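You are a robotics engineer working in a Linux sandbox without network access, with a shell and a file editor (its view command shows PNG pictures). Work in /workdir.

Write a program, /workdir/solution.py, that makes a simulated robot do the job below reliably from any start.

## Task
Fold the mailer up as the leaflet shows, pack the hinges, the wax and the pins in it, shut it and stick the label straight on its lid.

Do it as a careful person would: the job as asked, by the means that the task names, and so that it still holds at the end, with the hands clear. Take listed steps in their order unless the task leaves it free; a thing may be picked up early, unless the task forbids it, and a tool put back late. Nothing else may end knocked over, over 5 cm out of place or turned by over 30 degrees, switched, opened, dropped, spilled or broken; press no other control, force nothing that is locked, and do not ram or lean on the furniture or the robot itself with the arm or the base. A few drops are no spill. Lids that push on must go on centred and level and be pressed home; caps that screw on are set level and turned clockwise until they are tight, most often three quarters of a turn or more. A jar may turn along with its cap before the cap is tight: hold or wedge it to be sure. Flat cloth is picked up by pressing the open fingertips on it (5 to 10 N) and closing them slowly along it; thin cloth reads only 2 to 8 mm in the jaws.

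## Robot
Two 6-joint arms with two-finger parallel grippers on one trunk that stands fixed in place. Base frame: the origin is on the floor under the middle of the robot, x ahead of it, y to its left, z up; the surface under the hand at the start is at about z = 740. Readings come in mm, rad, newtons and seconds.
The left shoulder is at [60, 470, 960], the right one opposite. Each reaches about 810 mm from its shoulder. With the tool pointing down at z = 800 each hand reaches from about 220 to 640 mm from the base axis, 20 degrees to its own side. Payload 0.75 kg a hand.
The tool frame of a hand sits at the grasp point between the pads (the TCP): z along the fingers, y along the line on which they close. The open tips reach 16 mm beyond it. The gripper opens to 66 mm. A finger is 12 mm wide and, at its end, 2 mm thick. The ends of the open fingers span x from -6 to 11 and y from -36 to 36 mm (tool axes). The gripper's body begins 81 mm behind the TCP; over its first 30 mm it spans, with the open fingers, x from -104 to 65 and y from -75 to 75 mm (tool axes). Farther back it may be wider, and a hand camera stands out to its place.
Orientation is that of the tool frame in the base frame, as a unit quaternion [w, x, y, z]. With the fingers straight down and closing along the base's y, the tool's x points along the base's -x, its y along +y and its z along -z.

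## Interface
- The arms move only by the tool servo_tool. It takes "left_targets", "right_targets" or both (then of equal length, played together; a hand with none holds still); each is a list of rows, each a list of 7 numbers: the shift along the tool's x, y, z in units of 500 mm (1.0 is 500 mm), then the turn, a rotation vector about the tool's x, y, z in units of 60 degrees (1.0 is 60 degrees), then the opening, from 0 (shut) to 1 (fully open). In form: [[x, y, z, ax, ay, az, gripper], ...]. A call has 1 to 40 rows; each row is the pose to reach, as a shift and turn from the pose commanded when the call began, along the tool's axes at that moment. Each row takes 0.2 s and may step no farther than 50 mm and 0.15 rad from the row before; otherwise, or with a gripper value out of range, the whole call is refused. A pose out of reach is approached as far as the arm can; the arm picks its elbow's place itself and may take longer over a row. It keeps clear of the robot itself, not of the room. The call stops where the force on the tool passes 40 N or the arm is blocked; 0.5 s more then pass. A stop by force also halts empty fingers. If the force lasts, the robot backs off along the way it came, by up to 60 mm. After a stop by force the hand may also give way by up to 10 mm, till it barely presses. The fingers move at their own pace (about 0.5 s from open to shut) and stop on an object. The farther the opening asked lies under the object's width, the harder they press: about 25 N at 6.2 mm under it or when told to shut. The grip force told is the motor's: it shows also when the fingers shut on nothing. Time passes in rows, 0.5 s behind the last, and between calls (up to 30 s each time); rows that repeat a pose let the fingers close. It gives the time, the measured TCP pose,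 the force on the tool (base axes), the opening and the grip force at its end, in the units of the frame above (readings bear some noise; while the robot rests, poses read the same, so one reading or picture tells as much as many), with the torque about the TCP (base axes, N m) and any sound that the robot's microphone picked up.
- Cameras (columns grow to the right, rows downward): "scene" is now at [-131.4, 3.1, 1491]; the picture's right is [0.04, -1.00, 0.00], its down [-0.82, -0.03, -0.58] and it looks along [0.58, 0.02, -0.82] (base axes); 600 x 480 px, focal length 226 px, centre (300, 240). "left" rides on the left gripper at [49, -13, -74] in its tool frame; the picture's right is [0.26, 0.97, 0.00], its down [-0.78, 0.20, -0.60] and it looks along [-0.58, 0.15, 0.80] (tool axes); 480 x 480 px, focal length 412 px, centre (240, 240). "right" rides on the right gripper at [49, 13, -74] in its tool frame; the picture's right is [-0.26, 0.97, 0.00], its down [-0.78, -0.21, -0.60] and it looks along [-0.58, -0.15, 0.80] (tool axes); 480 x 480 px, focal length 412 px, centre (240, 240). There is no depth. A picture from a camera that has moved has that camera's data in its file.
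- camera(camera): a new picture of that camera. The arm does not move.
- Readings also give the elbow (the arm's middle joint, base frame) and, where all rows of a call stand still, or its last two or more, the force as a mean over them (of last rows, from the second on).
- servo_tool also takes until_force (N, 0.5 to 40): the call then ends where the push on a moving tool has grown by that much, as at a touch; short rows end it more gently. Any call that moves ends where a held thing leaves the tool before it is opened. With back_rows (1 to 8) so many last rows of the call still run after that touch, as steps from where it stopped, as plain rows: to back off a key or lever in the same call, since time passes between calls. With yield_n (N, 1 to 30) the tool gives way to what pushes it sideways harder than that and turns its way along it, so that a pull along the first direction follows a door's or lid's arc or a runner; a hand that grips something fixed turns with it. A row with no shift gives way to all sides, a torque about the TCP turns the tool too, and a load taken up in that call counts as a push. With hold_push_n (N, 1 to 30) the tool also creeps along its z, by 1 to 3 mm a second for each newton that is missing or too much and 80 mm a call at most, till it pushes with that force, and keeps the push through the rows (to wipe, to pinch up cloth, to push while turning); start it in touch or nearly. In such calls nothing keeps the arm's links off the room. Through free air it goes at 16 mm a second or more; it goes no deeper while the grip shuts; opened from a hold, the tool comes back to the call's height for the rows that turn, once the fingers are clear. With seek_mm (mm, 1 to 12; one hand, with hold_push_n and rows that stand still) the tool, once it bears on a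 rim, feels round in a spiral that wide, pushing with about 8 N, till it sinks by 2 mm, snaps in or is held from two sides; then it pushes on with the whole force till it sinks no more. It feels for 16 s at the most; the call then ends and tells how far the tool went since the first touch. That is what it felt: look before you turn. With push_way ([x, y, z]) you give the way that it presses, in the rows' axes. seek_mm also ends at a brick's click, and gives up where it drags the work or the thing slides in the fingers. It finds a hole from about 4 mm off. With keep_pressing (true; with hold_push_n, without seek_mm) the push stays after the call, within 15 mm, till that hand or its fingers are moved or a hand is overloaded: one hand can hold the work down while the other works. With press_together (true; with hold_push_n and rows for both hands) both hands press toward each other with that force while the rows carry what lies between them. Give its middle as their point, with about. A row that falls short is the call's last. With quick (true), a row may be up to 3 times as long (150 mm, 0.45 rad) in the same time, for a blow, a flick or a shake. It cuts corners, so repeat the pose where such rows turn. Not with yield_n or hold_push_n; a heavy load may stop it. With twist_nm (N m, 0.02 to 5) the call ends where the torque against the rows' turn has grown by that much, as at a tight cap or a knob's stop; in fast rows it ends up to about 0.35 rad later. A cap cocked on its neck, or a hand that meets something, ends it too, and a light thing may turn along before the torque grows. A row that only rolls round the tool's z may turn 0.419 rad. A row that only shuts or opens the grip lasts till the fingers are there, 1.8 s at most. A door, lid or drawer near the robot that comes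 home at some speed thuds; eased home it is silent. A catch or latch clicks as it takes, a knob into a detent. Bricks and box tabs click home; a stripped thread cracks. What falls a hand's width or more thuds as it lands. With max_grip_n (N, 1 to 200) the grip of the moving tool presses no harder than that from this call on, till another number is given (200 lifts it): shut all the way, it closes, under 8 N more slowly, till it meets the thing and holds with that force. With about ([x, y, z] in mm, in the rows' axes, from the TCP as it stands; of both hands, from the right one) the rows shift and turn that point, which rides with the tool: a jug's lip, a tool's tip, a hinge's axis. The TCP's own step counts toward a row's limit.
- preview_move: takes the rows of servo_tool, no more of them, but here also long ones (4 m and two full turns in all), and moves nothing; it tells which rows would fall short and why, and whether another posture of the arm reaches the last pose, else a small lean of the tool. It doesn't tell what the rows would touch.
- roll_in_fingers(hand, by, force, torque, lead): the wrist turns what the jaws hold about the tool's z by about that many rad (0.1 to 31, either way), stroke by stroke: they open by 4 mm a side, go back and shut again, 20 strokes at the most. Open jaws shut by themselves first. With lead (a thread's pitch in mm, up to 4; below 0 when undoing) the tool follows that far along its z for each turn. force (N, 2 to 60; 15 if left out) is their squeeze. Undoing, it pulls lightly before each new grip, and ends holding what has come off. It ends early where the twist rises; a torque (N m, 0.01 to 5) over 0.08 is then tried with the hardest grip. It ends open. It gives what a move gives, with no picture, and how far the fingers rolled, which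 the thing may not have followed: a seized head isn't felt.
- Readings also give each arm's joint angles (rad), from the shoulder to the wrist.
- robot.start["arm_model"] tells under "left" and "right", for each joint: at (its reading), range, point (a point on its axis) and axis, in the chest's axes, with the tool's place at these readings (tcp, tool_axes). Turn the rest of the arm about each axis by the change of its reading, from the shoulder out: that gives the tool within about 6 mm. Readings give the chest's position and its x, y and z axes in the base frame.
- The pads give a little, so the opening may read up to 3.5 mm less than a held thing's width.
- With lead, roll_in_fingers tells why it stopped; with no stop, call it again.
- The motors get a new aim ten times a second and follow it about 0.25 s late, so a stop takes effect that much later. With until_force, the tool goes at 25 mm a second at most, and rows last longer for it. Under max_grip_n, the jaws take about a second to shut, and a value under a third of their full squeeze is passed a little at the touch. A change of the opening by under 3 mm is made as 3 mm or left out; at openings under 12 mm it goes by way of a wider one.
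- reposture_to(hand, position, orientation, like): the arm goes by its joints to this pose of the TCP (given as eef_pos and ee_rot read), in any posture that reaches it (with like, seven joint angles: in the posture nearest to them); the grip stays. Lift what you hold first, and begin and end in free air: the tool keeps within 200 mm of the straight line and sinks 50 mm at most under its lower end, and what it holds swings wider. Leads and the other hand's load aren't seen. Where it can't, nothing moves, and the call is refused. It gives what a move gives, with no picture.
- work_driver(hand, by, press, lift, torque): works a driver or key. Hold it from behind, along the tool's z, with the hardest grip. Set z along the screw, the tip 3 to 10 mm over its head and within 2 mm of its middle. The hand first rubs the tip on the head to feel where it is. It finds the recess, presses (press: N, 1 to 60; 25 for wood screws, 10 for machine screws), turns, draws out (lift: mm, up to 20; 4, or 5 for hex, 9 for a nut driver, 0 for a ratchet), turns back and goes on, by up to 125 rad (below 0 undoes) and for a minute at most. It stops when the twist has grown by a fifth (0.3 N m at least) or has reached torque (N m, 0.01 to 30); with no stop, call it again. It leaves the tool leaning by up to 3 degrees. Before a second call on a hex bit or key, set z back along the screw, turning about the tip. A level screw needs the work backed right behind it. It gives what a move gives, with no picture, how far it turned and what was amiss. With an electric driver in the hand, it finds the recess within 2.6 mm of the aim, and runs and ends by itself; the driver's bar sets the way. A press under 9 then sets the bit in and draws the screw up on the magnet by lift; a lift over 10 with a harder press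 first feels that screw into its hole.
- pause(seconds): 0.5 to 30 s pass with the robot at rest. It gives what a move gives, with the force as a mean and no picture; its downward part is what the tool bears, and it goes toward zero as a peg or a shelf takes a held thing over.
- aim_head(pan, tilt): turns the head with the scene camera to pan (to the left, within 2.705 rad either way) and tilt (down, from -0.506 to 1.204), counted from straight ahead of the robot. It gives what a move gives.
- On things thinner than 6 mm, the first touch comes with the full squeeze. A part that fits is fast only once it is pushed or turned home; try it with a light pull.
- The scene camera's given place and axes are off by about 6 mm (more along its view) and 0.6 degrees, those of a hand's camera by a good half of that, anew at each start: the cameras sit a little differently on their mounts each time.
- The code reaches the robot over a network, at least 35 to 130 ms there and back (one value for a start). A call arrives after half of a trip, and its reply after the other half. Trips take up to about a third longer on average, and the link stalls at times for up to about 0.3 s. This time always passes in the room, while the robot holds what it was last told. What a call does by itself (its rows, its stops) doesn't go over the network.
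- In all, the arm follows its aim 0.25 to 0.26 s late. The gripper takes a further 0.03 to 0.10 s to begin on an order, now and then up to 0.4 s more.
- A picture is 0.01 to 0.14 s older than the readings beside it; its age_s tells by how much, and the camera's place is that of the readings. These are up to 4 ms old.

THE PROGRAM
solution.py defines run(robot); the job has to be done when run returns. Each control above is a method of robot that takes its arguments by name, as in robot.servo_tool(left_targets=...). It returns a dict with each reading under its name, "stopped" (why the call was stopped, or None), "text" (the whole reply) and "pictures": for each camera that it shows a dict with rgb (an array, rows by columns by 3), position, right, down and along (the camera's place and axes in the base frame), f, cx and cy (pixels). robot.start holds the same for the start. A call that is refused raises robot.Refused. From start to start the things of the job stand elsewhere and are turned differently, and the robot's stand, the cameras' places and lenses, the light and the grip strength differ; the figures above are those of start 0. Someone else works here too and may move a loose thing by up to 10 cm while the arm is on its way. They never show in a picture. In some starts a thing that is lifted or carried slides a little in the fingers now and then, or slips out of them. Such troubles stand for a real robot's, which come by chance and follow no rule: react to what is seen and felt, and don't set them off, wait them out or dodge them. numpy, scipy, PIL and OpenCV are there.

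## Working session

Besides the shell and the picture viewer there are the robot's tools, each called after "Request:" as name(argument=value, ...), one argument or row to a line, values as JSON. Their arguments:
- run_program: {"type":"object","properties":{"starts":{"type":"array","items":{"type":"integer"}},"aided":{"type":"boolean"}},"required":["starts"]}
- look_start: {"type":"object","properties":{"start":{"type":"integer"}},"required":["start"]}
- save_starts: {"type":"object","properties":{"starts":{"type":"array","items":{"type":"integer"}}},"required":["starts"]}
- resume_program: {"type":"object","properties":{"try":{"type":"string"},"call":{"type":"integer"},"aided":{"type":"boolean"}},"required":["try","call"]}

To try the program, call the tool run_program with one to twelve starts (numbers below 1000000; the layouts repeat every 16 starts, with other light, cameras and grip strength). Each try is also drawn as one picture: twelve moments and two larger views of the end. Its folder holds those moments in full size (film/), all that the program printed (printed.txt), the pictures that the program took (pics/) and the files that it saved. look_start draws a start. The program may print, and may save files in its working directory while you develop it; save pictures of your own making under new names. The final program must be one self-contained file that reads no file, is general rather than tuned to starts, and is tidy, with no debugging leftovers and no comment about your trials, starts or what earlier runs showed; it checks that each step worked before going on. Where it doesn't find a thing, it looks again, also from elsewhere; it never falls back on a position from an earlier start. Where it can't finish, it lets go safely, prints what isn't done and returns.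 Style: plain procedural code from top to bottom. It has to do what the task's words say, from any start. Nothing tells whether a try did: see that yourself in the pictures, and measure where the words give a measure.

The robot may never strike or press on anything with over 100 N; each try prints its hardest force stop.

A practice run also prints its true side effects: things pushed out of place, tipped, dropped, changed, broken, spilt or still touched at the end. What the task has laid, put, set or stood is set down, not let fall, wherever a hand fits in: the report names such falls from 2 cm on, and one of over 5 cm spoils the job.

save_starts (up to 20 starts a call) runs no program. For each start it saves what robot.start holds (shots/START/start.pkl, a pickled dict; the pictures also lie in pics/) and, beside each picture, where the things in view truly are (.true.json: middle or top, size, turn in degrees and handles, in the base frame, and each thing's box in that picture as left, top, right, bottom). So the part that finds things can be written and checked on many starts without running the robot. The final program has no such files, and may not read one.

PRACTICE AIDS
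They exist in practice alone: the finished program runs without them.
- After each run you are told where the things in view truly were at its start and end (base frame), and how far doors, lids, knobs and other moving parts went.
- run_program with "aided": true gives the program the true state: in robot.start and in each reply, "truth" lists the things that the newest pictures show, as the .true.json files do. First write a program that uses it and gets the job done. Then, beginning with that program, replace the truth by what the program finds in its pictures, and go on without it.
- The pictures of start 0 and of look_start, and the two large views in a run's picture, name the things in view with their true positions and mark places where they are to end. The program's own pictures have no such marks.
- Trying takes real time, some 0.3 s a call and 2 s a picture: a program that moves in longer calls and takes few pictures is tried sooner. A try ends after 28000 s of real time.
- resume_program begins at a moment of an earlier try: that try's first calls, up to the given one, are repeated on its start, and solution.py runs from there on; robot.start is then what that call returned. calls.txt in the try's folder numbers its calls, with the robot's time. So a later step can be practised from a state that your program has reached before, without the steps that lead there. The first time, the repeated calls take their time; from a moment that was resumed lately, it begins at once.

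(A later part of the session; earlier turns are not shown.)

```bash
cd /workdir; ls; wc -l dev/*.py; cat dev/t1.py; ls runs | tail -5
```

```text
all_scene.png
dev
m.png
m2.png
pics
runs
shots
solution.py
start0
   101 dev/base0.py
    42 dev/c1.py
    20 dev/c2.py
    47 dev/c3.py
    19 dev/c4.py
    21 dev/c5.py
    16 dev/c6.py
    25 dev/cal1.py
    49 dev/clr.py
    13 dev/crop.py
    42 dev/dbg.py
    13 dev/err0.py
    38 dev/err1.py
    16 dev/err2.py
    82 dev/fit0.py
    18 dev/geo.py
    17 dev/kin.py
    14 dev/mont.py
    34 dev/off.py
   138 dev/p1_kin.py
   159 dev/p2_move.py
    75 dev/p3_model.py
   204 dev/p4_see.py
   108 dev/p5_plan.py
   207 dev/p6_jobs.py
    66 dev/p7_look.py
   238 dev/p8_fold.py
   129 dev/p9_pack.py
    14 dev/stiff.py
    19 dev/t0.py
    17 dev/t1.py
    15 dev/top.py
    17 dev/v1.py
    13 dev/v2.py
    14 dev/v3.py
    18 dev/v4.py
    13 dev/v5.py
     6 dev/v6.py
    12 dev/v7.py
     8 dev/why.py
  2117 total
def run(robot):
    restore(robot, 67, 'wings'); S['only'] = ['lid', 'tuck', 'wing-', 'wing+']
    for end in '-+':
        fold_wing(end); locate()
    bring([pack_job(), tuck_job(), shut_job()])
    park('right')
    for name in SLOTS:
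        pack('left', name)
    locate()
    mark('packed')
    if min(S['box']['wing-'], S['box']['wing+']) < 85: return
    fold_tuck(); locate()
    mark('tuck')
    tuck_in()
    mark('press')
    press_lid()
    mark('label')
068_start7
069_start7
070_start7
071_start7
072_start7
```

```bash
cd /workdir; cat dev/p1_kin.py dev/p2_move.py dev/p3_model.py
```

```text
import numpy as np
import cv2
from scipy.ndimage import map_coordinates
from scipy.optimize import least_squares
from scipy.spatial import cKDTree
from scipy.spatial.transform import Rotation as Rot

HANDS = ('left', 'right')
SIDE = {'left': 1, 'right': -1}
TABLE = 740.0
UP = np.array([0.0, 0.0, 1.0])
DOWN = np.diag([-1.0, 1.0, -1.0])
JOINTS = [0, 1, 3, 4, 5, 6]
STIFFNESS = np.array([50.0, 265.0, 227.0, 14.0, 40.0, 10.0])
TIP = np.array([2.0, 0.0, 16.0])
BODY = np.array([(x, y, z) for xs, ys, zs in (((-18, 25), (-76, 76), (-100, -76)), ((62,), (-25, 25), (-92, -74)), ((-108,), (-28, 28), (-138, -98)), ((-25, 29), (-58, 58), (-48,)))
                 for x in xs for y in ys for z in zs], float)
S = {}


class Failed(Exception):
    pass


class Bumped(Exception):
    pass


def unit(v):
    v = np.asarray(v, float)
    return v / np.linalg.norm(v)


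def expm(v):
    return cv2.Rodrigues(np.asarray(v, float))[0]


def logm(R):
    return Rot.from_matrix(R).as_rotvec()


def turn(axis, degrees):
    return expm(unit(axis) * np.radians(degrees))


def rot_y(a):
    c, s, R = np.cos(a), np.sin(a), np.zeros(np.shape(a) + (3, 3))
    R[..., 1, 1], R[..., 0, 0], R[..., 2, 2], R[..., 0, 2], R[..., 2, 0] = 1, c, c, s, -s
    return R


def rot_z(a):
    c, s, R = np.cos(a), np.sin(a), np.zeros(np.shape(a) + (3, 3))
    R[..., 2, 2], R[..., 0, 0], R[..., 1, 1], R[..., 1, 0], R[..., 0, 1] = 1, c, c, s, -s
    return R


def wrap(a, period=2 * np.pi):
    return (a + period / 2) % period - period / 2


def frame(z, x_hint):
    z = unit(z)
    x = unit(np.asarray(x_hint, float) - z * np.dot(x_hint, z))
    return np.array([x, np.cross(z, x), z]).T


def shoulder(h):
    return np.array([60.0, 470.0 * SIDE[h], 960.0])


def fk(h, q):
    s = -SIDE[h]
    upper = rot_z(s * q[0]) @ rot_y(q[1])
    fore = upper @ rot_y(q[2])
    R = fore @ rot_z(s * q[3]) @ rot_y(q[4]) @ rot_z(s * q[5])
    return shoulder(h) + upper @ [59.55, 0, 300] + 300 * fore[:, 2] + 200 * R[:, 2], R


def ik(h, p, R, like=None):
    """Joint angles for one pose or an array of poses; with like, the solution nearest to those angles."""
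    s = -SIDE[h]
    x, y, z = np.moveaxis(p - 200 * R[..., 2] - shoulder(h), -1, 0)
    upper, crank = np.hypot(59.55, 300), np.arctan2(59.55, 300)
    bend = np.arccos(np.clip((x * x + y * y + z * z - upper ** 2 - 300 ** 2) / (600 * upper), -1, 1))
    waist = np.arctan2(y, x)
    lean = np.arctan2(np.hypot(x, y), z) - np.arctan2(300 * np.sin(bend), upper + 300 * np.cos(bend)) - crank
    W = (rot_z(waist) @ rot_y(lean + bend + crank)).swapaxes(-1, -2) @ R
    a, b, c = np.arctan2(W[..., 1, 2], W[..., 0, 2]), np.arccos(np.clip(W[..., 2, 2], -1, 1)), np.arctan2(W[..., 2, 1], -W[..., 2, 0])
    q = np.stack([s * waist, lean, bend + crank, s * a, b, s * c], -1)
    if like is None:
        return q
    both = [q, q * [1, 1, 1, 1, -1, 1] + [0, 0, 0, np.pi, 0, np.pi]]
    return min((like + wrap(x - like) for x in both), key=lambda x: np.abs(x - like).sum())


def true_fk(h, q, cal=None):
    """The tool's real pose at these joint readings; cal holds joint zeros, shoulder and camera mount errors."""
    cal = S['cal'][h] if cal is None else cal
    p, R = fk(h, q + cal[:6])
    B = expm(cal[9:12])
    return B @ (p - shoulder(h)) + shoulder(h) + cal[6:9], B @ R


def true_ik(h, p, R, like=None):
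    cal = S['cal'][h]
    B = expm(cal[9:12])
    near = None if like is None else like + cal[:6]
    return ik(h, B.T @ (p - shoulder(h) - cal[6:9]) + shoulder(h), B.T @ R, near) - cal[:6]


def read_pose(reply, h):
    w, x, y, z = reply[h + '_ee_rot']
    return np.array(reply[h + '_eef_pos'], float), Rot.from_quat([x, y, z, w]).as_matrix()


def joints(h, reply=None):
    reply = S['reply'] if reply is None else reply
    return ik(h, *read_pose(reply, h), np.array(reply[h + '_joint angles'])[JOINTS])


def where(h, point=TIP):
    p, R = true_fk(h, joints(h))
    return p + R @ point


def jacobian(h, q, point=np.zeros(3)):
    """How a point of the tool moves (mm) and the tool turns for each joint's radian."""
    s = -SIDE[h]
    upper = rot_z(s * q[0]) @ rot_y(q[1])
    fore = upper @ rot_y(q[2])
    rolled = fore @ rot_z(s * q[3])
    p, R = fk(h, q)
    elbow, wrist = shoulder(h) + upper @ [59.55, 0, 300], p - 200 * R[:, 2]
    axes = np.array([s * UP, upper[:, 1], upper[:, 1], s * fore[:, 2], rolled[:, 1], s * R[:, 2]])
    pivots = np.array([shoulder(h), shoulder(h), elbow, wrist, wrist, wrist])
    return np.vstack([np.cross(axes, p + R @ point - pivots).T, axes.T])


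def begin(robot):
    S.update(robot=robot, reply=robot.start, cal={'scene': np.zeros(6)}, places=[], clicks=0, unsure=set(), dice=np.random.default_rng(1), sent={}, aim={}, grip={}, push={}, way={}, sag={}, lag={}, mount={})
    for h in HANDS:
        p, R = read_pose(robot.start, h)
        pic = robot.start['pictures'][h]
        S['cal'][h] = np.zeros(18)
        S['sent'][h] = (p, R)
        S['aim'][h] = joints(h)
        S['grip'][h] = 1.0
        S['push'][h] = np.zeros(3)
        S['way'][h] = np.zeros(6)
        S['sag'][h] = np.radians([0, 0.35, -0.05, 0, 0.1, 0])
        S['lag'][h] = np.radians([0.1, 0.8, 0.5, 0.15, 0.28, 0.15])
        S['mount'][h] = (R.T @ (pic['position'] - p), R.T @ pic_axes(pic))


def call(tool, **arguments):
    """Uses one of the robot's controls, keeps its readings, and counts the clicks that were heard."""
    S['reply'] = getattr(S['robot'], tool)(**arguments)
    S['clicks'] += S['reply']['text'].count('click')
    return S['reply']


def pic_axes(pic):
    return Rot.from_matrix(np.array([pic['right'], pic['down'], pic['along']]).T).as_matrix()


def aimed(h):
    return true_fk(h, S['aim'][h])


def at(point, R, tool_point=TIP, grip=None, push=(0, 0, 0)):
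    """A way point: a point of the tool at a point of the room, pushing there with a force (N)."""
    return np.asarray(point, float) - R @ tool_point, R, grip, np.asarray(push, float), tool_point


def trace(h, points, step, after=None):
    """Rows of joint angles, opening and extra deflection along straight lines through the way points."""
    q, grip, push = after[:3] if after else (S['aim'][h], S['grip'][h], S['push'][h])
    p, R = true_fk(h, q)
    rows = []
    for p1, R1, grip1, push1, tool_point in points:
        spin = logm(R.T @ R1)
        a, b = p + R @ tool_point, p1 + R1 @ tool_point
        n = int(np.ceil(max(1, np.linalg.norm(b - a) / step, np.linalg.norm(spin) / min(0.11, step / 120), np.linalg.norm(push1 - push) / 4)))
        grip = grip if grip1 is None else grip1
        for t in np.arange(1, n + 1) / n:
            Rt, force = R @ expm(spin * t), push + (push1 - push) * t
            q = true_ik(h, a + (b - a) * t - Rt @ tool_point, Rt, q)
            rows.append((q, grip, force, jacobian(h, q, tool_point)[:3].T @ force / 1000 / STIFFNESS))
        p, R, push = p1, R1, push1
    return rows


def lead(h, rows):
    """Poses to command for the rows, leading each joint by the lag that its friction causes."""
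    (p0, R0), q0, way, steps = S['sent'][h], S['aim'][h], S['way'][h], []
    for (q, grip, force, deflection), (next_q, *_) in zip(rows, rows[1:] + rows[-1:]):
        way = np.clip(way + ((next_q - q0) / np.radians(0.02) if force.any() else (q - q0) / np.radians(0.06)), -1, 1)
        p, R = fk(h, q + way * S['lag'][h] - S['sag'][h] + deflection)
        spin = logm(R0.T @ R)
        n = int(max(np.linalg.norm(p - p0) / 48, np.linalg.norm(spin) / 0.145)) + 1
        steps += [(p0 + (p - p0) * t, R0 @ expm(spin * t), float(grip)) for t in np.arange(1, n + 1) / n]
        p0, R0, q0 = p, R, q
    S['aim'][h], S['way'][h], S['grip'][h], S['push'][h] = q, way, grip, force
    return steps


def play(rows, **options):
    """Sends each hand its rows, spread over the same time. Tells whether all were played."""
    steps = {h: lead(h, rows[h]) for h in rows}
    count = max(map(len, steps.values()))
    for first in range(0, count, 40):
        targets = {}
        for h in steps:
            (p0, R0), part = S['sent'][h], [steps[h][k * len(steps[h]) // count] for k in range(first, min(first + 40, count))]
            targets[h + '_targets'] = [[*map(float, R0.T @ (p - p0) / 500), *map(float, logm(R0.T @ R) / np.radians(60)), grip] for p, R, grip in part]
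            S['sent'][h] = part[-1][:2]
        reply = call('servo_tool', **targets, **options)
        if reply['stopped'] or 'short by' in reply['text']:
            return halted(rows, reply)
    return True


def halted(moving, reply):
    """After a stop the hands' commands are their measured poses. A touch that was asked for is no bump."""
    print('STOP', reply['stopped'], [x for x in reply['text'].split('\n') if 'short' in x])
    for h in HANDS if reply['stopped'] else moving:
        if h in moving or h in reply['stopped']:
            S['sent'][h], S['aim'][h], S['push'][h] = read_pose(reply, h), joints(h), np.zeros(3)
        S['unsure'].add(h)
    if 'limit' in (reply['stopped'] or '') or 'blocked' in (reply['stopped'] or ''):
        raise Bumped(reply['stopped'])
    return False


def together(points, step=9):
    return play({h: trace(h, points[h], step) for h in points})


def move(h, *points, step=25, **options):
    return play({h: trace(h, points, step)}, **options)


def settle(h, tolerance=0.8, tries=3):
    """In free air: steers the joints on to their aim."""
    goal, sag = S['aim'][h], S['sag'][h]
    for k in range(tries):
        q = joints(h)
        if np.linalg.norm(fk(h, goal)[0] - fk(h, q)[0]) < tolerance:
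            break
        short = np.sign(goal - q) == np.sign(S['way'][h])
        S['sag'][h] = S['sag'][h] + np.clip(q - goal, -0.02, 0.02) * short
        S['aim'][h] = q
        play({h: [(goal, S['grip'][h], np.zeros(3), np.zeros(6))]})
    S['sag'][h] = sag


def jaws(h, width, force=200):
    """Only opens or shuts the grip, and gives the opening that it comes to."""
    S['grip'][h] = width / 66
    return call('servo_tool', **{h + '_targets': [[0, 0, 0, 0, 0, 0, width / 66]]}, max_grip_n=force)[h + '_gripper_width']


def wait(seconds):
    call('pause', seconds=seconds)


def travel(h, *points, height=None, step=25, **options):
    """Rises till the hand is over all that is near, crosses by turning the joints, and comes down through the way points."""
    height = TABLE + (max(rims(S['box'])[0][:, 2].max() - TABLE + 25, 110) if height is None else height)

    def lifted(p, R):
        return p + UP * max(height - (p + np.vstack([BODY, TIP]) @ R.T)[:, 2].min(), 0), R

    p0, R0 = lifted(*aimed(h))
    rows = trace(h, [at(p0, R0, np.zeros(3))], 30)
    q0, q1 = rows[-1][0], true_ik(h, *lifted(*points[0][:2]))
    n = int(np.ceil(max(1, np.abs(q1 - q0) @ [14, 12, 10, 8, 8, 7.5] * 0.75, np.abs(q1 - q0).max() * 9)))
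    grip = S['grip'][h] if points[0][2] is None else points[0][2]
    for t in np.arange(1, n + 1) / n:
        q = q0 + (q1 - q0) * t
        rows.append((true_ik(h, *lifted(*true_fk(h, q)), q), grip, np.zeros(3), np.zeros(6)))
    return play({h: rows + trace(h, points, step, rows[-1])}, **options)


def park(h):
    home = at([230, 480 * SIDE[h], 1060], DOWN, grip=1)
    if np.linalg.norm(aimed(h)[0] - home[0]) > 25:
        travel(h, home)
    if h in S['unsure']:
        S['unsure'].remove(h)
        print('sync', h, np.degrees(joints(h) - S['aim'][h]))
        p, R = S['sent'][h] = fk(h, S['aim'][h])
        call('reposture_to', hand=h, position=p.tolist(), orientation=np.roll(Rot.from_matrix(R).as_quat(), 1).tolist(), like=np.insert(S['aim'][h], 2, 0).tolist())
        print('sync', h, np.degrees(joints(h) - S['aim'][h]))


# Panels of the blank: parent, a point of the crease (u, v), the way away from the crease, and the panel's length.
PANELS = {'front': ('floor', (0, -54), (0, -1), 55), 'back': ('floor', (0, 54), (0, 1), 55),
          'lid': ('back', (0, 109), (0, 1), 104.5), 'tuck': ('lid', (0, 213.5), (0, 1), 48.5)}
for end, sign in (('-', -1), ('+', 1)):
    PANELS.update({'front ear' + end: ('front', (95 * sign, -75), (sign, 0), 48), 'back ear' + end: ('back', (95 * sign, 75), (sign, 0), 48),
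                   'outer' + end: ('floor', (98 * sign, 0), (sign, 0), 55), 'top' + end: ('outer' + end, (153 * sign, 0), (sign, 0), 7),
                   'inner' + end: ('top' + end, (160 * sign, 0), (sign, 0), 52), 'wing' + end: ('lid', (87 * sign, 173), (sign, 0), 46)})


def placed(panel, box=None):
    """Turn and shift that take a panel's points from the flat layout (u, v, w over the card's middle) to the room."""
    box = S['box'] if box is None else box
    if panel == 'floor':
        return rot_z(box['yaw']), np.array([box['x'], box['y'], TABLE + 1.5])
    parent, point, way, _ = PANELS[panel]
    R, p = placed(parent, box)
    fold, point = expm(np.radians(box[panel]) * np.array([way[1], -way[0], 0])), np.array([*point, 0.0])
    return R @ fold, p + R @ (point - fold @ point)


def spot(panel, u, v, w=0.0, box=None):
    R, p = placed(panel, box)
    return p + R @ [u, v, w]


def crease(panel, along=0.0, box=None):
    """A point of the crease, the way out over the unfolded panel, the parent's normal and the axis of folding."""
    parent, point, way, _ = PANELS[panel]
    R, p = placed(parent, box)
    out, axis = R @ [*way, 0.0], R @ [way[1], -way[0], 0.0]
    return p + R @ [*point, 0.0] + along * axis, out, R[:, 2], axis


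def both_halves(half):
    return half + [(-u, v) for u, v in half[::-1] if u]


SHAPES = {'floor': both_halves([(98, -54), (98, 54)]), 'front': both_halves([(0, -97), (8, -100), (12, -109), (95, -109), (95, -54)]),
          'back': both_halves([(95, 54), (95, 109)]), 'lid': both_halves([(87, 109), (87, 213.5)]),
          'tuck': both_halves([(83, 213.5), (83, 240), (80, 251), (72, 259), (61, 262)])}
for end, sign in (('-', -1), ('+', 1)):
    EAR = [(95, 56), (143, 58), (143, 90), (120, 104), (95, 106)]
    for name, shape in (('back ear', EAR), ('front ear', [(u, -v) for u, v in EAR]), ('outer', [(98, -54), (153, -54), (153, 54), (98, 54)]),
                        ('top', [(153, -51), (160, -51), (160, 51), (153, 51)]),
                        ('inner', [(160, -51), (212, -48), (212, -39), (214, -38), (214, -18), (212, -17), (212, 17), (214, 18), (214, 38), (212, 39), (212, 48), (160, 51)]),
                        ('wing', [(87, 110), (100, 114), (112, 124), (124, 140), (133, 156), (133, 191), (87, 206)])):
        SHAPES[name + end] = [(u * sign, v) for u, v in shape]


def rim_points(shape, step=4.0):
    """Points along the longer edges of a shape, and the edges' directions there."""
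    points, ways = [], []
    for a, b in zip(np.array(shape, float), np.roll(shape, -1, 0)):
        length = np.linalg.norm(b - a)
        for t in np.linspace(2.5, length - 2.5, int(length / step)) if length > 8 else []:
            points.append([*(a + (b - a) * t / length), 0])
            ways.append([*((b - a) / length), 0])
    return np.array(points), np.array(ways)


RIMS = {panel: rim_points(shape) for panel, shape in SHAPES.items()}
RIM_OWNER = np.concatenate([[panel] * len(RIMS[panel][0]) for panel in RIMS])


def rims(box):
    """All rim points of the mailer in the room, with their edges' directions and their panels' normals."""
    poses = {panel: placed(panel, box) for panel in RIMS}
    return (np.vstack([RIMS[k][0] @ R.T + p for k, (R, p) in poses.items()]), np.vstack([RIMS[k][1] @ R.T for k, (R, p) in poses.items()]),
            np.vstack([np.tile(R[:, 2], (len(RIMS[k][0]), 1)) for k, (R, p) in poses.items()]))


def at_origin(box):
    return dict(box, x=0.0, y=0.0, yaw=0.0)
```

```bash
cd /workdir; cat dev/p4_see.py dev/p5_plan.py
```

```text
PRIOR = {h: np.r_[np.radians([1, 0.7, 0.7, 3, 2, 4]), 5, 5, 3, np.radians([0.5] * 3), 2.5, 2.5, 4, np.radians([0.35] * 3)] for h in HANDS}
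PRIOR['scene'] = np.r_[7, 7, 7, np.radians([0.6] * 3)]


def camera_pose(view, cal):
    if view['name'] == 'scene':
        return view['given'][0] + cal[:3], expm(cal[3:]) @ view['given'][1]
    p, R = true_fk(view['name'], view['joints'], cal)
    offset, axes = S['mount'][view['name']]
    return p + R @ (offset + cal[12:15]), R @ expm(cal[15:]) @ axes


def look(name):
    pic = S['robot'].camera(camera=name)['pictures'][name]
    rgb = cv2.GaussianBlur(np.asarray(pic['rgb'], np.float32), (0, 0), 0.7) + 4
    view = dict(name=name, rgb=rgb, red=np.log(rgb[..., 0] / rgb[..., 1]), light=rgb.mean(2), f=pic['f'], centre=np.array([pic['cx'], pic['cy']]) - 0.5,
                given=(np.array(pic['position']), pic_axes(pic)), joints=joints(name) if name in HANDS else None)
    view['eye'], view['axes'] = camera_pose(view, S['cal'][name])
    return view


def project(view, points):
    x = (points - view['eye']) @ view['axes']
    return x[..., :2] / np.maximum(x[..., 2:], 10) * view['f'] + view['centre']


def sample(image, pixels, outside=np.nan):
    return map_coordinates(image, [pixels[..., 1], pixels[..., 0]], order=1, cval=outside)


def seen_from(view, box):
    """The same view with its camera given in the mailer's own frame."""
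    M = rot_z(box['yaw'])
    return dict(view, eye=M.T @ (view['eye'] - [box['x'], box['y'], 0]), axes=M.T @ view['axes'])


def card_mask(view, box):
    mask = np.zeros(view['red'].shape, np.uint8)
    for panel, shape in SHAPES.items():
        R, p = placed(panel, box)
        for w in (-1.5, 0, 1.5):
            corners = project(view, np.c_[shape, np.full(len(shape), w)] @ R.T + p)
            cv2.fillPoly(mask, [np.round(np.clip(corners, -3000, 3000) * 16).astype(np.int32)], 1, shift=4)
    return mask


def silhouette(view, box):
    """Rim points that should stand out against the table: their numbers, the face that each is on, and the way out in the picture."""
    P, T, N = rims(box)
    x = project(view, P)
    t = project(view, P + T) - x
    n = t[:, ::-1] * [-1, 1] / (np.linalg.norm(t, axis=1, keepdims=True) + 1e-9)
    index, n = np.tile(np.arange(len(P)), 2), np.vstack([n, -n])
    face = 1.5 * np.sign(((project(view, P + N) - x)[index] * n).sum(1))[:, None]
    x = project(view, P[index] + face * N[index])
    mask = card_mask(view, box).astype(np.float32)
    free = sum(sample(mask, x + d * n, 1) for d in (2, 4)) < 0.1
    return index[free], face[free], n[free]


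def find_edges(view, x, n, reach):
    """Along each way out, the place within reach where brown card gives way to the green table."""
    steps = np.arange(-reach - 4, reach + 4.1, 0.5)
    line = x[:, None] + n[:, None] * steps[:, None]
    red, light = sample(view['red'], line), sample(view['light'], line)
    drop = red[:, 6:-10] - red[:, 10:-6]
    inside, outside = red[:, :-16], red[:, 16:]
    likely = (inside - outside > 0.2) & (inside > -0.02) & (inside < 0.42) & (outside < 0) & (np.minimum(light[:, :-16], light[:, 16:]) > 50)
    drop = np.where(likely, drop, 0)
    return x + n * steps[8 + drop.argmax(1)][:, None], drop.max(1) > 0.06


def fit_view(view, box, reaches, loose=()):
    """Moves the camera round the mailer, and turns the loose panels, till the outline lies on the picture's edges."""
    near, shape = seen_from(view, box), at_origin(box)
    for reach in reaches:
        index, face, n = silhouette(near, shape)
        P, _, N = rims(shape)
        target, found = find_edges(near, project(near, P[index] + face * N[index]), n, reach)
        if found.sum() < 30:
            return None

        def changed(a):
            return (dict(near, eye=near['eye'] + a[:3], axes=expm(a[3:6] / 300) @ near['axes']),
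                    dict(shape, **{panel: shape[panel] + da for panel, da in zip(loose, a[6:])}))

        def misses(a):
            moved, bent = changed(a)
            points, _, normals = rims(bent) if loose else (P, None, N)
            return np.r_[((project(moved, points[index] + face * normals[index]) - target) * n).sum(1)[found], a[:6] * 0.02, a[6:] * 0.2]

        fit = least_squares(misses, np.zeros(6 + len(loose)), loss='cauchy', f_scale=max(reach / 5, 0.7), max_nfev=12)
        near, shape = changed(fit.x)
    good = (np.abs(fit.fun[:found.sum()]) < 1.5).sum()
    spread = np.linalg.inv(fit.jac.T @ fit.jac + 1e-6 * np.eye(len(fit.x)))
    return dict(name=view['name'], joints=view['joints'], given=view['given'], eye=near['eye'], axes=near['axes'], good=good, share=good / len(index),
                weight=np.linalg.cholesky(np.linalg.inv(spread[:6, :6])).T / 5, angles={k: (shape[k], spread[6 + i, 6 + i] ** 0.5) for i, k in enumerate(loose)})


def disagreement(fit, cal, pose):
    eye, axes = camera_pose(fit, cal)
    M = rot_z(pose[2])
    return fit['weight'] @ np.r_[M.T @ (eye - [pose[0], pose[1], 0]) - fit['eye'], logm(M.T @ axes @ fit['axes'].T) * 300]


def adjust(learn):
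    """Finds the mailer's place from the views of it; with learn, also the errors of arms and cameras from all views so far."""
    places, names = S['places'] if learn else S['places'][-1:], list(PRIOR) if learn else []
    cuts = np.cumsum([len(PRIOR[name]) for name in names], dtype=int)

    def unpack(x):
        *errors, poses = np.split(x, cuts)
        return dict(S['cal'], **{name: e * PRIOR[name] for name, e in zip(names, errors)}), poses.reshape(-1, 3) / [1, 1, 100], errors

    def misses(x):
        cal, poses, errors = unpack(x)
        return np.concatenate([disagreement(fit, cal[fit['name']], pose) for place, pose in zip(places, poses) for fit in place['fits']] + errors)

    start = np.concatenate([S['cal'][name] / PRIOR[name] for name in names] + [place['pose'] * [1, 1, 100] for place in places])
    result = least_squares(misses, start, loss='soft_l1', max_nfev=15)
    S['cal'], poses, _ = unpack(result.x)
    for place, pose in zip(places, poses):
        place['pose'] = pose
    S['box'].update(x=poses[-1][0], y=poses[-1][1], yaw=poses[-1][2])
    return np.sqrt(np.mean(result.fun ** 2))


def new_place():
    S['places'] = [place for place in S['places'] if place['fits']] + [dict(pose=np.array([S['box'][k] for k in ('x', 'y', 'yaw')]), fits=[])]


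CELL = 4.0
MAP_X, MAP_Y = np.meshgrid(np.arange(0, 1000, CELL), np.arange(-640, 840, CELL), indexing='ij')


def cells(points):
    """Column and row in the map of the table for points of the room."""
    return (np.asarray(points)[..., 1::-1] - [MAP_Y[0, 0], MAP_X[0, 0]]) / CELL


def from_above(view, image, height=0.0):
    pixels = project(view, np.dstack([MAP_X, MAP_Y, np.full(MAP_X.shape, TABLE + height)])).astype(np.float32)
    return cv2.remap(image, pixels[..., 0], pixels[..., 1], cv2.INTER_LINEAR)


def tints(view):
    """Redness and blueness of each pixel, counted from the table's own green."""
    tint = np.log(view['rgb'][..., ::2] / view['rgb'][..., 1:2])
    above = from_above(view, tint)[(np.abs(MAP_X - 480) < 150) & (np.abs(MAP_Y - 130) < 450) & (from_above(view, view['light']) > 70)]
    green = above[above[:, 0] < -0.08]
    return np.moveaxis(tint - (np.median(green, 0) if len(green) > 50 else [-0.23, -0.05]), -1, 0)


def table_and_card(view):
    """Maps of where the bare table and where brown card are seen."""
    red, blue, light = (from_above(view, image) for image in (*tints(view), view['light']))
    return (np.abs(red) < 0.1) & (np.abs(blue) < 0.12) & (light > 50), (red > 0.18) & (red < 0.55) & (blue < -0.04) & (blue > -0.4) & (light > 50)


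def disk(radius):
    return cv2.getStructuringElement(cv2.MORPH_ELLIPSE, (2 * radius + 1, 2 * radius + 1))


def map_things(view):
    """The table's near edge, and a map of how high the things round the mailer stand: small boxes, the dark label feeder, tall things."""
    table, card = table_and_card(view)
    mailer = cv2.dilate(shadow(view, S['box']), disk(2)) > 0
    S['edge'] = MAP_X[np.argmax((table[:, 110:280].mean(1) > 0.3) & (MAP_X[:, 0] > 170)), 0]
    things = cv2.morphologyEx((~table & ~mailer & (MAP_X > S['edge'] + 15)).astype(np.uint8), cv2.MORPH_OPEN, disk(2))
    count, blobs, stats, _ = cv2.connectedComponentsWithStats(things)
    light, heights = from_above(view, view['light']), np.zeros(count, np.float32)
    for k in range(1, count):
        area, dark = stats[k, 4] * CELL ** 2, np.mean(light[blobs == k] < 0.6 * np.median(light[table]))
        heights[k] = 0 if area < 900 else 76 if 12000 < area < 60000 and dark > 0.45 else 26 if area < 25000 else 300
    beside = (MAP_Y > 600) & (MAP_X < 640) & (heights[blobs] > 100)
    S['heights'] = cv2.dilate(heights[blobs] * ~beside, disk(2))


def shadow(view, box):
    """The map of the table that the mailer hides from the camera."""
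    mask, eye = np.zeros(MAP_X.shape, np.uint8), view['eye']
    for panel, shape in SHAPES.items():
        R, p = placed(panel, box)
        rays = np.c_[shape, np.zeros(len(shape))] @ R.T + p - eye
        cv2.fillPoly(mask, [np.round(cells(eye + rays * (TABLE - eye[2]) / np.minimum(rays[:, 2:], -30)) * 16).astype(np.int32)], 1, shift=4)
    return mask


def spot_mailer(view, turns, within=130):
    """The place and turn, among those given, at which the mailer's outline covers most card and least table."""
    table, card = table_and_card(view)
    picture, best = card.astype(np.float32) - table, (-np.inf,)
    for yaw in turns:
        box = dict(S['box'], yaw=yaw)
        stamp = shadow(view, box).astype(np.float32)
        stamp = 2 * stamp - cv2.dilate(stamp, np.ones((9, 9)))
        x, y, w, h = cv2.boundingRect((stamp != 0).astype(np.uint8))
        scores = cv2.matchTemplate(picture, stamp[y:y + h, x:x + w], cv2.TM_CCORR)
        row, column = (np.indices(scores.shape) - [[[y]], [[x]]]) * CELL
        k = np.unravel_index(np.where(np.hypot(row, column) < within, scores, -np.inf).argmax(), scores.shape)
        best = max(best, (scores[k] / np.abs(stamp).sum(), box['x'] + row[k], box['y'] + column[k], yaw))
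    return best


def lean(azimuth, elevation, roll, tilt=0.0):
    """The tool with its body toward an azimuth, at an elevation; roll 0 has the camera on top; tilt tips it toward the mailer's front."""
    back, e = rot_z(np.radians(azimuth))[:, 0], np.radians(elevation)
    return turn([1, 0, 0], tilt) @ frame(-np.cos(e) * back - np.sin(e) * UP, np.cos(e) * UP - np.sin(e) * back) @ rot_z(np.radians(roll))


def room(points, box=None):
    """Way points given in the mailer's frame (from the middle of its floor's card), as way points of the room."""
    M, origin = placed('floor', box)
    return [(origin + M @ p, M @ R, grip, M @ push, tool_point) for p, R, grip, push, tool_point in points]


def height_at(points, heights):
    column, row = np.moveaxis(np.round(cells(points)).astype(int), -1, 0)
    return heights[np.clip(row, 0, heights.shape[0] - 1), np.clip(column, 0, heights.shape[1] - 1)]


def strain(h, p, R, load=0.0, heights=True):
    """For runs of poses (along the last axis): how near they come to the arm's limits. Under 1 they are in easy reach and clear of things."""
    q = ik(h, p, R) - S['cal'][h][:6]
    wrist = p - 200 * R[..., 2] - shoulder(h)
    over = [(np.hypot(wrist[..., 0], wrist[..., 1]) - 500) / (80 + 0.25 * np.minimum(wrist[..., 2] + 15, 0)), (np.linalg.norm(wrist, axis=-1) - 530) / 60,
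            (q[..., 2] - 2.3) / 0.5, (np.abs(q[..., 3]) - 1.5) / 1.2, (q[..., 4] - 1.6) / 0.45, (0.8 - q[..., 4]) / 0.55, (np.abs(q[..., 5]) - 2.2) / 0.65]
    over.append(load * np.abs(np.cross(wrist, R[..., 2])[..., 2]) / np.hypot(wrist[..., 0], wrist[..., 1]) / 8)
    body = p[..., None, :] + np.vstack([BODY, TIP]) @ R.swapaxes(-1, -2)
    things = height_at(body, S['heights'])
    things = things * (heights | (things > 40))
    hits = ((things > 0) & (body[..., 2] < TABLE + things + 8)) | ((body[..., 0] < 200) & (body[..., 2] < 858))
    worst = np.maximum(np.max(over, 0), 9 * hits.any(-1)).max(-1)
    return np.maximum(worst, 9 * (np.abs(np.diff(q, axis=-2)) > 2.5).any((-1, -2)))


def strain_at(h, points, places):
    """The strain of way points in the mailer's frame, with the mailer at each of the places (x, y, yaw)."""
    M, origin = rot_z(places[:, 2])[:, None], np.c_[places[:, :2], np.full(len(places), TABLE + 1.5)][:, None]
    p, R = np.array([point[0] for point in points]), np.array([point[1] for point in points])
    return strain(h, origin + (M @ p[..., None])[..., 0], M @ R, np.array([20.0 * (point[3][2] < -15) for point in points]))


def here():
    return np.array([[S['box'][k] for k in ('x', 'y', 'yaw')]])


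def other(h):
    return HANDS[h == 'left']


def best_ways(job, places):
    """A job lists, for the working hand and then for the helping one, the ways it could go. Gives, for each working hand, the strains of all ways."""
    barred, job = (other(job[-1]), job[:-1]) if job[-1] in HANDS else (None, job)
    wrists = [np.mean([p - 200 * R[:, 2] for way in ways for p, R, *_ in way], 0) for ways in job]
    apart = (rot_z(places[:, 2]) @ (wrists[0] - wrists[-1]))[:, 1]
    return {h: [np.array([strain_at(hand, way, places) for way in ways]) + 9 * ((apart * SIDE[h] < -90) | (h == barred)) for hand, ways in zip((h, other(h)), job)] for h in HANDS}


def job_strain(job, places):
    return np.min([np.max([part.min(0) for part in parts], 0) for parts in best_ways(job, places).values()], 0)


def choose(job):
    """The working hand and the easiest way for each hand, with the mailer where it is."""
    table = best_ways(job, here())
    h = min(HANDS, key=lambda hand: max(part.min() for part in table[hand]))
    return [h] + [ways[part.argmin()] for ways, part in zip(job, table[h])]


GRID = np.stack(np.meshgrid(np.arange(245, 530, 15.0), np.arange(-105, 316, 15.0), np.radians(np.arange(-180, 180, 7.5)), indexing='ij'), -1)


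def crowding(places):
    """For the mailer at each place: 0 where it is free, 1 where it would nudge a small box, more where it may not go."""
    points = rims(at_origin(S['box']))[0][::5]
    points = points @ rot_z(places[:, 2]).swapaxes(1, 2) + np.c_[places[:, :2], np.zeros(len(places))][:, None]
    things = height_at(points, S['heights'])
    things = np.where(points[..., 2] < TABLE + things + 8, things, 0).max(1)
    floor_edge = places[:, 0] - 98 * np.abs(np.cos(places[:, 2])) - 54 * np.abs(np.sin(places[:, 2]))
    return np.where((things > 40) | (points[..., 0] < np.where(points[..., 2] > TABLE + 60, 210, 140)).any(1) | (floor_edge < S['edge'] + 10), 100, things > 0)


def route(jobs):
    """A way over the table to a place where the first job, and if it can be the next ones too, can be done with ease."""
    places = GRID.reshape(-1, 3)
    toll = 1 + 12 * crowding(places).reshape(GRID.shape[:3])
    gap = GRID - here()[0]
    cost = np.where(np.hypot(np.hypot(gap[..., 0], gap[..., 1]) / 15, wrap(gap[..., 2]) / np.radians(7.5)) < 1.3, 0, np.inf)
    steps = [step for step in np.ndindex(3, 3, 3) if step != (1, 1, 1)]
    for _ in range(60):
        padded = np.pad(np.pad(cost, ((1, 1), (1, 1), (0, 0)), constant_values=np.inf), ((0, 0), (0, 0), (1, 1)), 'wrap')
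        options = [padded[i:, j:, k:][:cost.shape[0], :cost.shape[1], :cost.shape[2]] + toll * np.linalg.norm([i - 1, j - 1, k - 1]) for i, j, k in steps]
        cost = np.minimum(cost, np.min(options, 0))
    came = np.argmin(options, 0)
    open_places = np.flatnonzero((toll.ravel() < 100) & (cost.ravel() < 1000))
    first = job_strain(jobs[0], places[open_places])
    open_places, first = open_places[first < 1], first[first < 1]
    if not len(first):
        raise Failed('there is no free place on the table for the next step')
    score, going = cost.ravel()[open_places] * 0.5 + 10 * (toll.ravel()[open_places] > 1) + 40 * first ** 2, np.ones(len(first), bool)
    for job in jobs[1:]:
        going &= job_strain(job, places[open_places]) < 0.8
        score -= 10 * going
    node, path = np.array(np.unravel_index(open_places[score.argmin()], cost.shape)), []
    while not path or cost[last] > 0:
        last = tuple(node)
        path.insert(0, GRID[last])
        node = (node + steps[came[last]] - 1) % cost.shape
```

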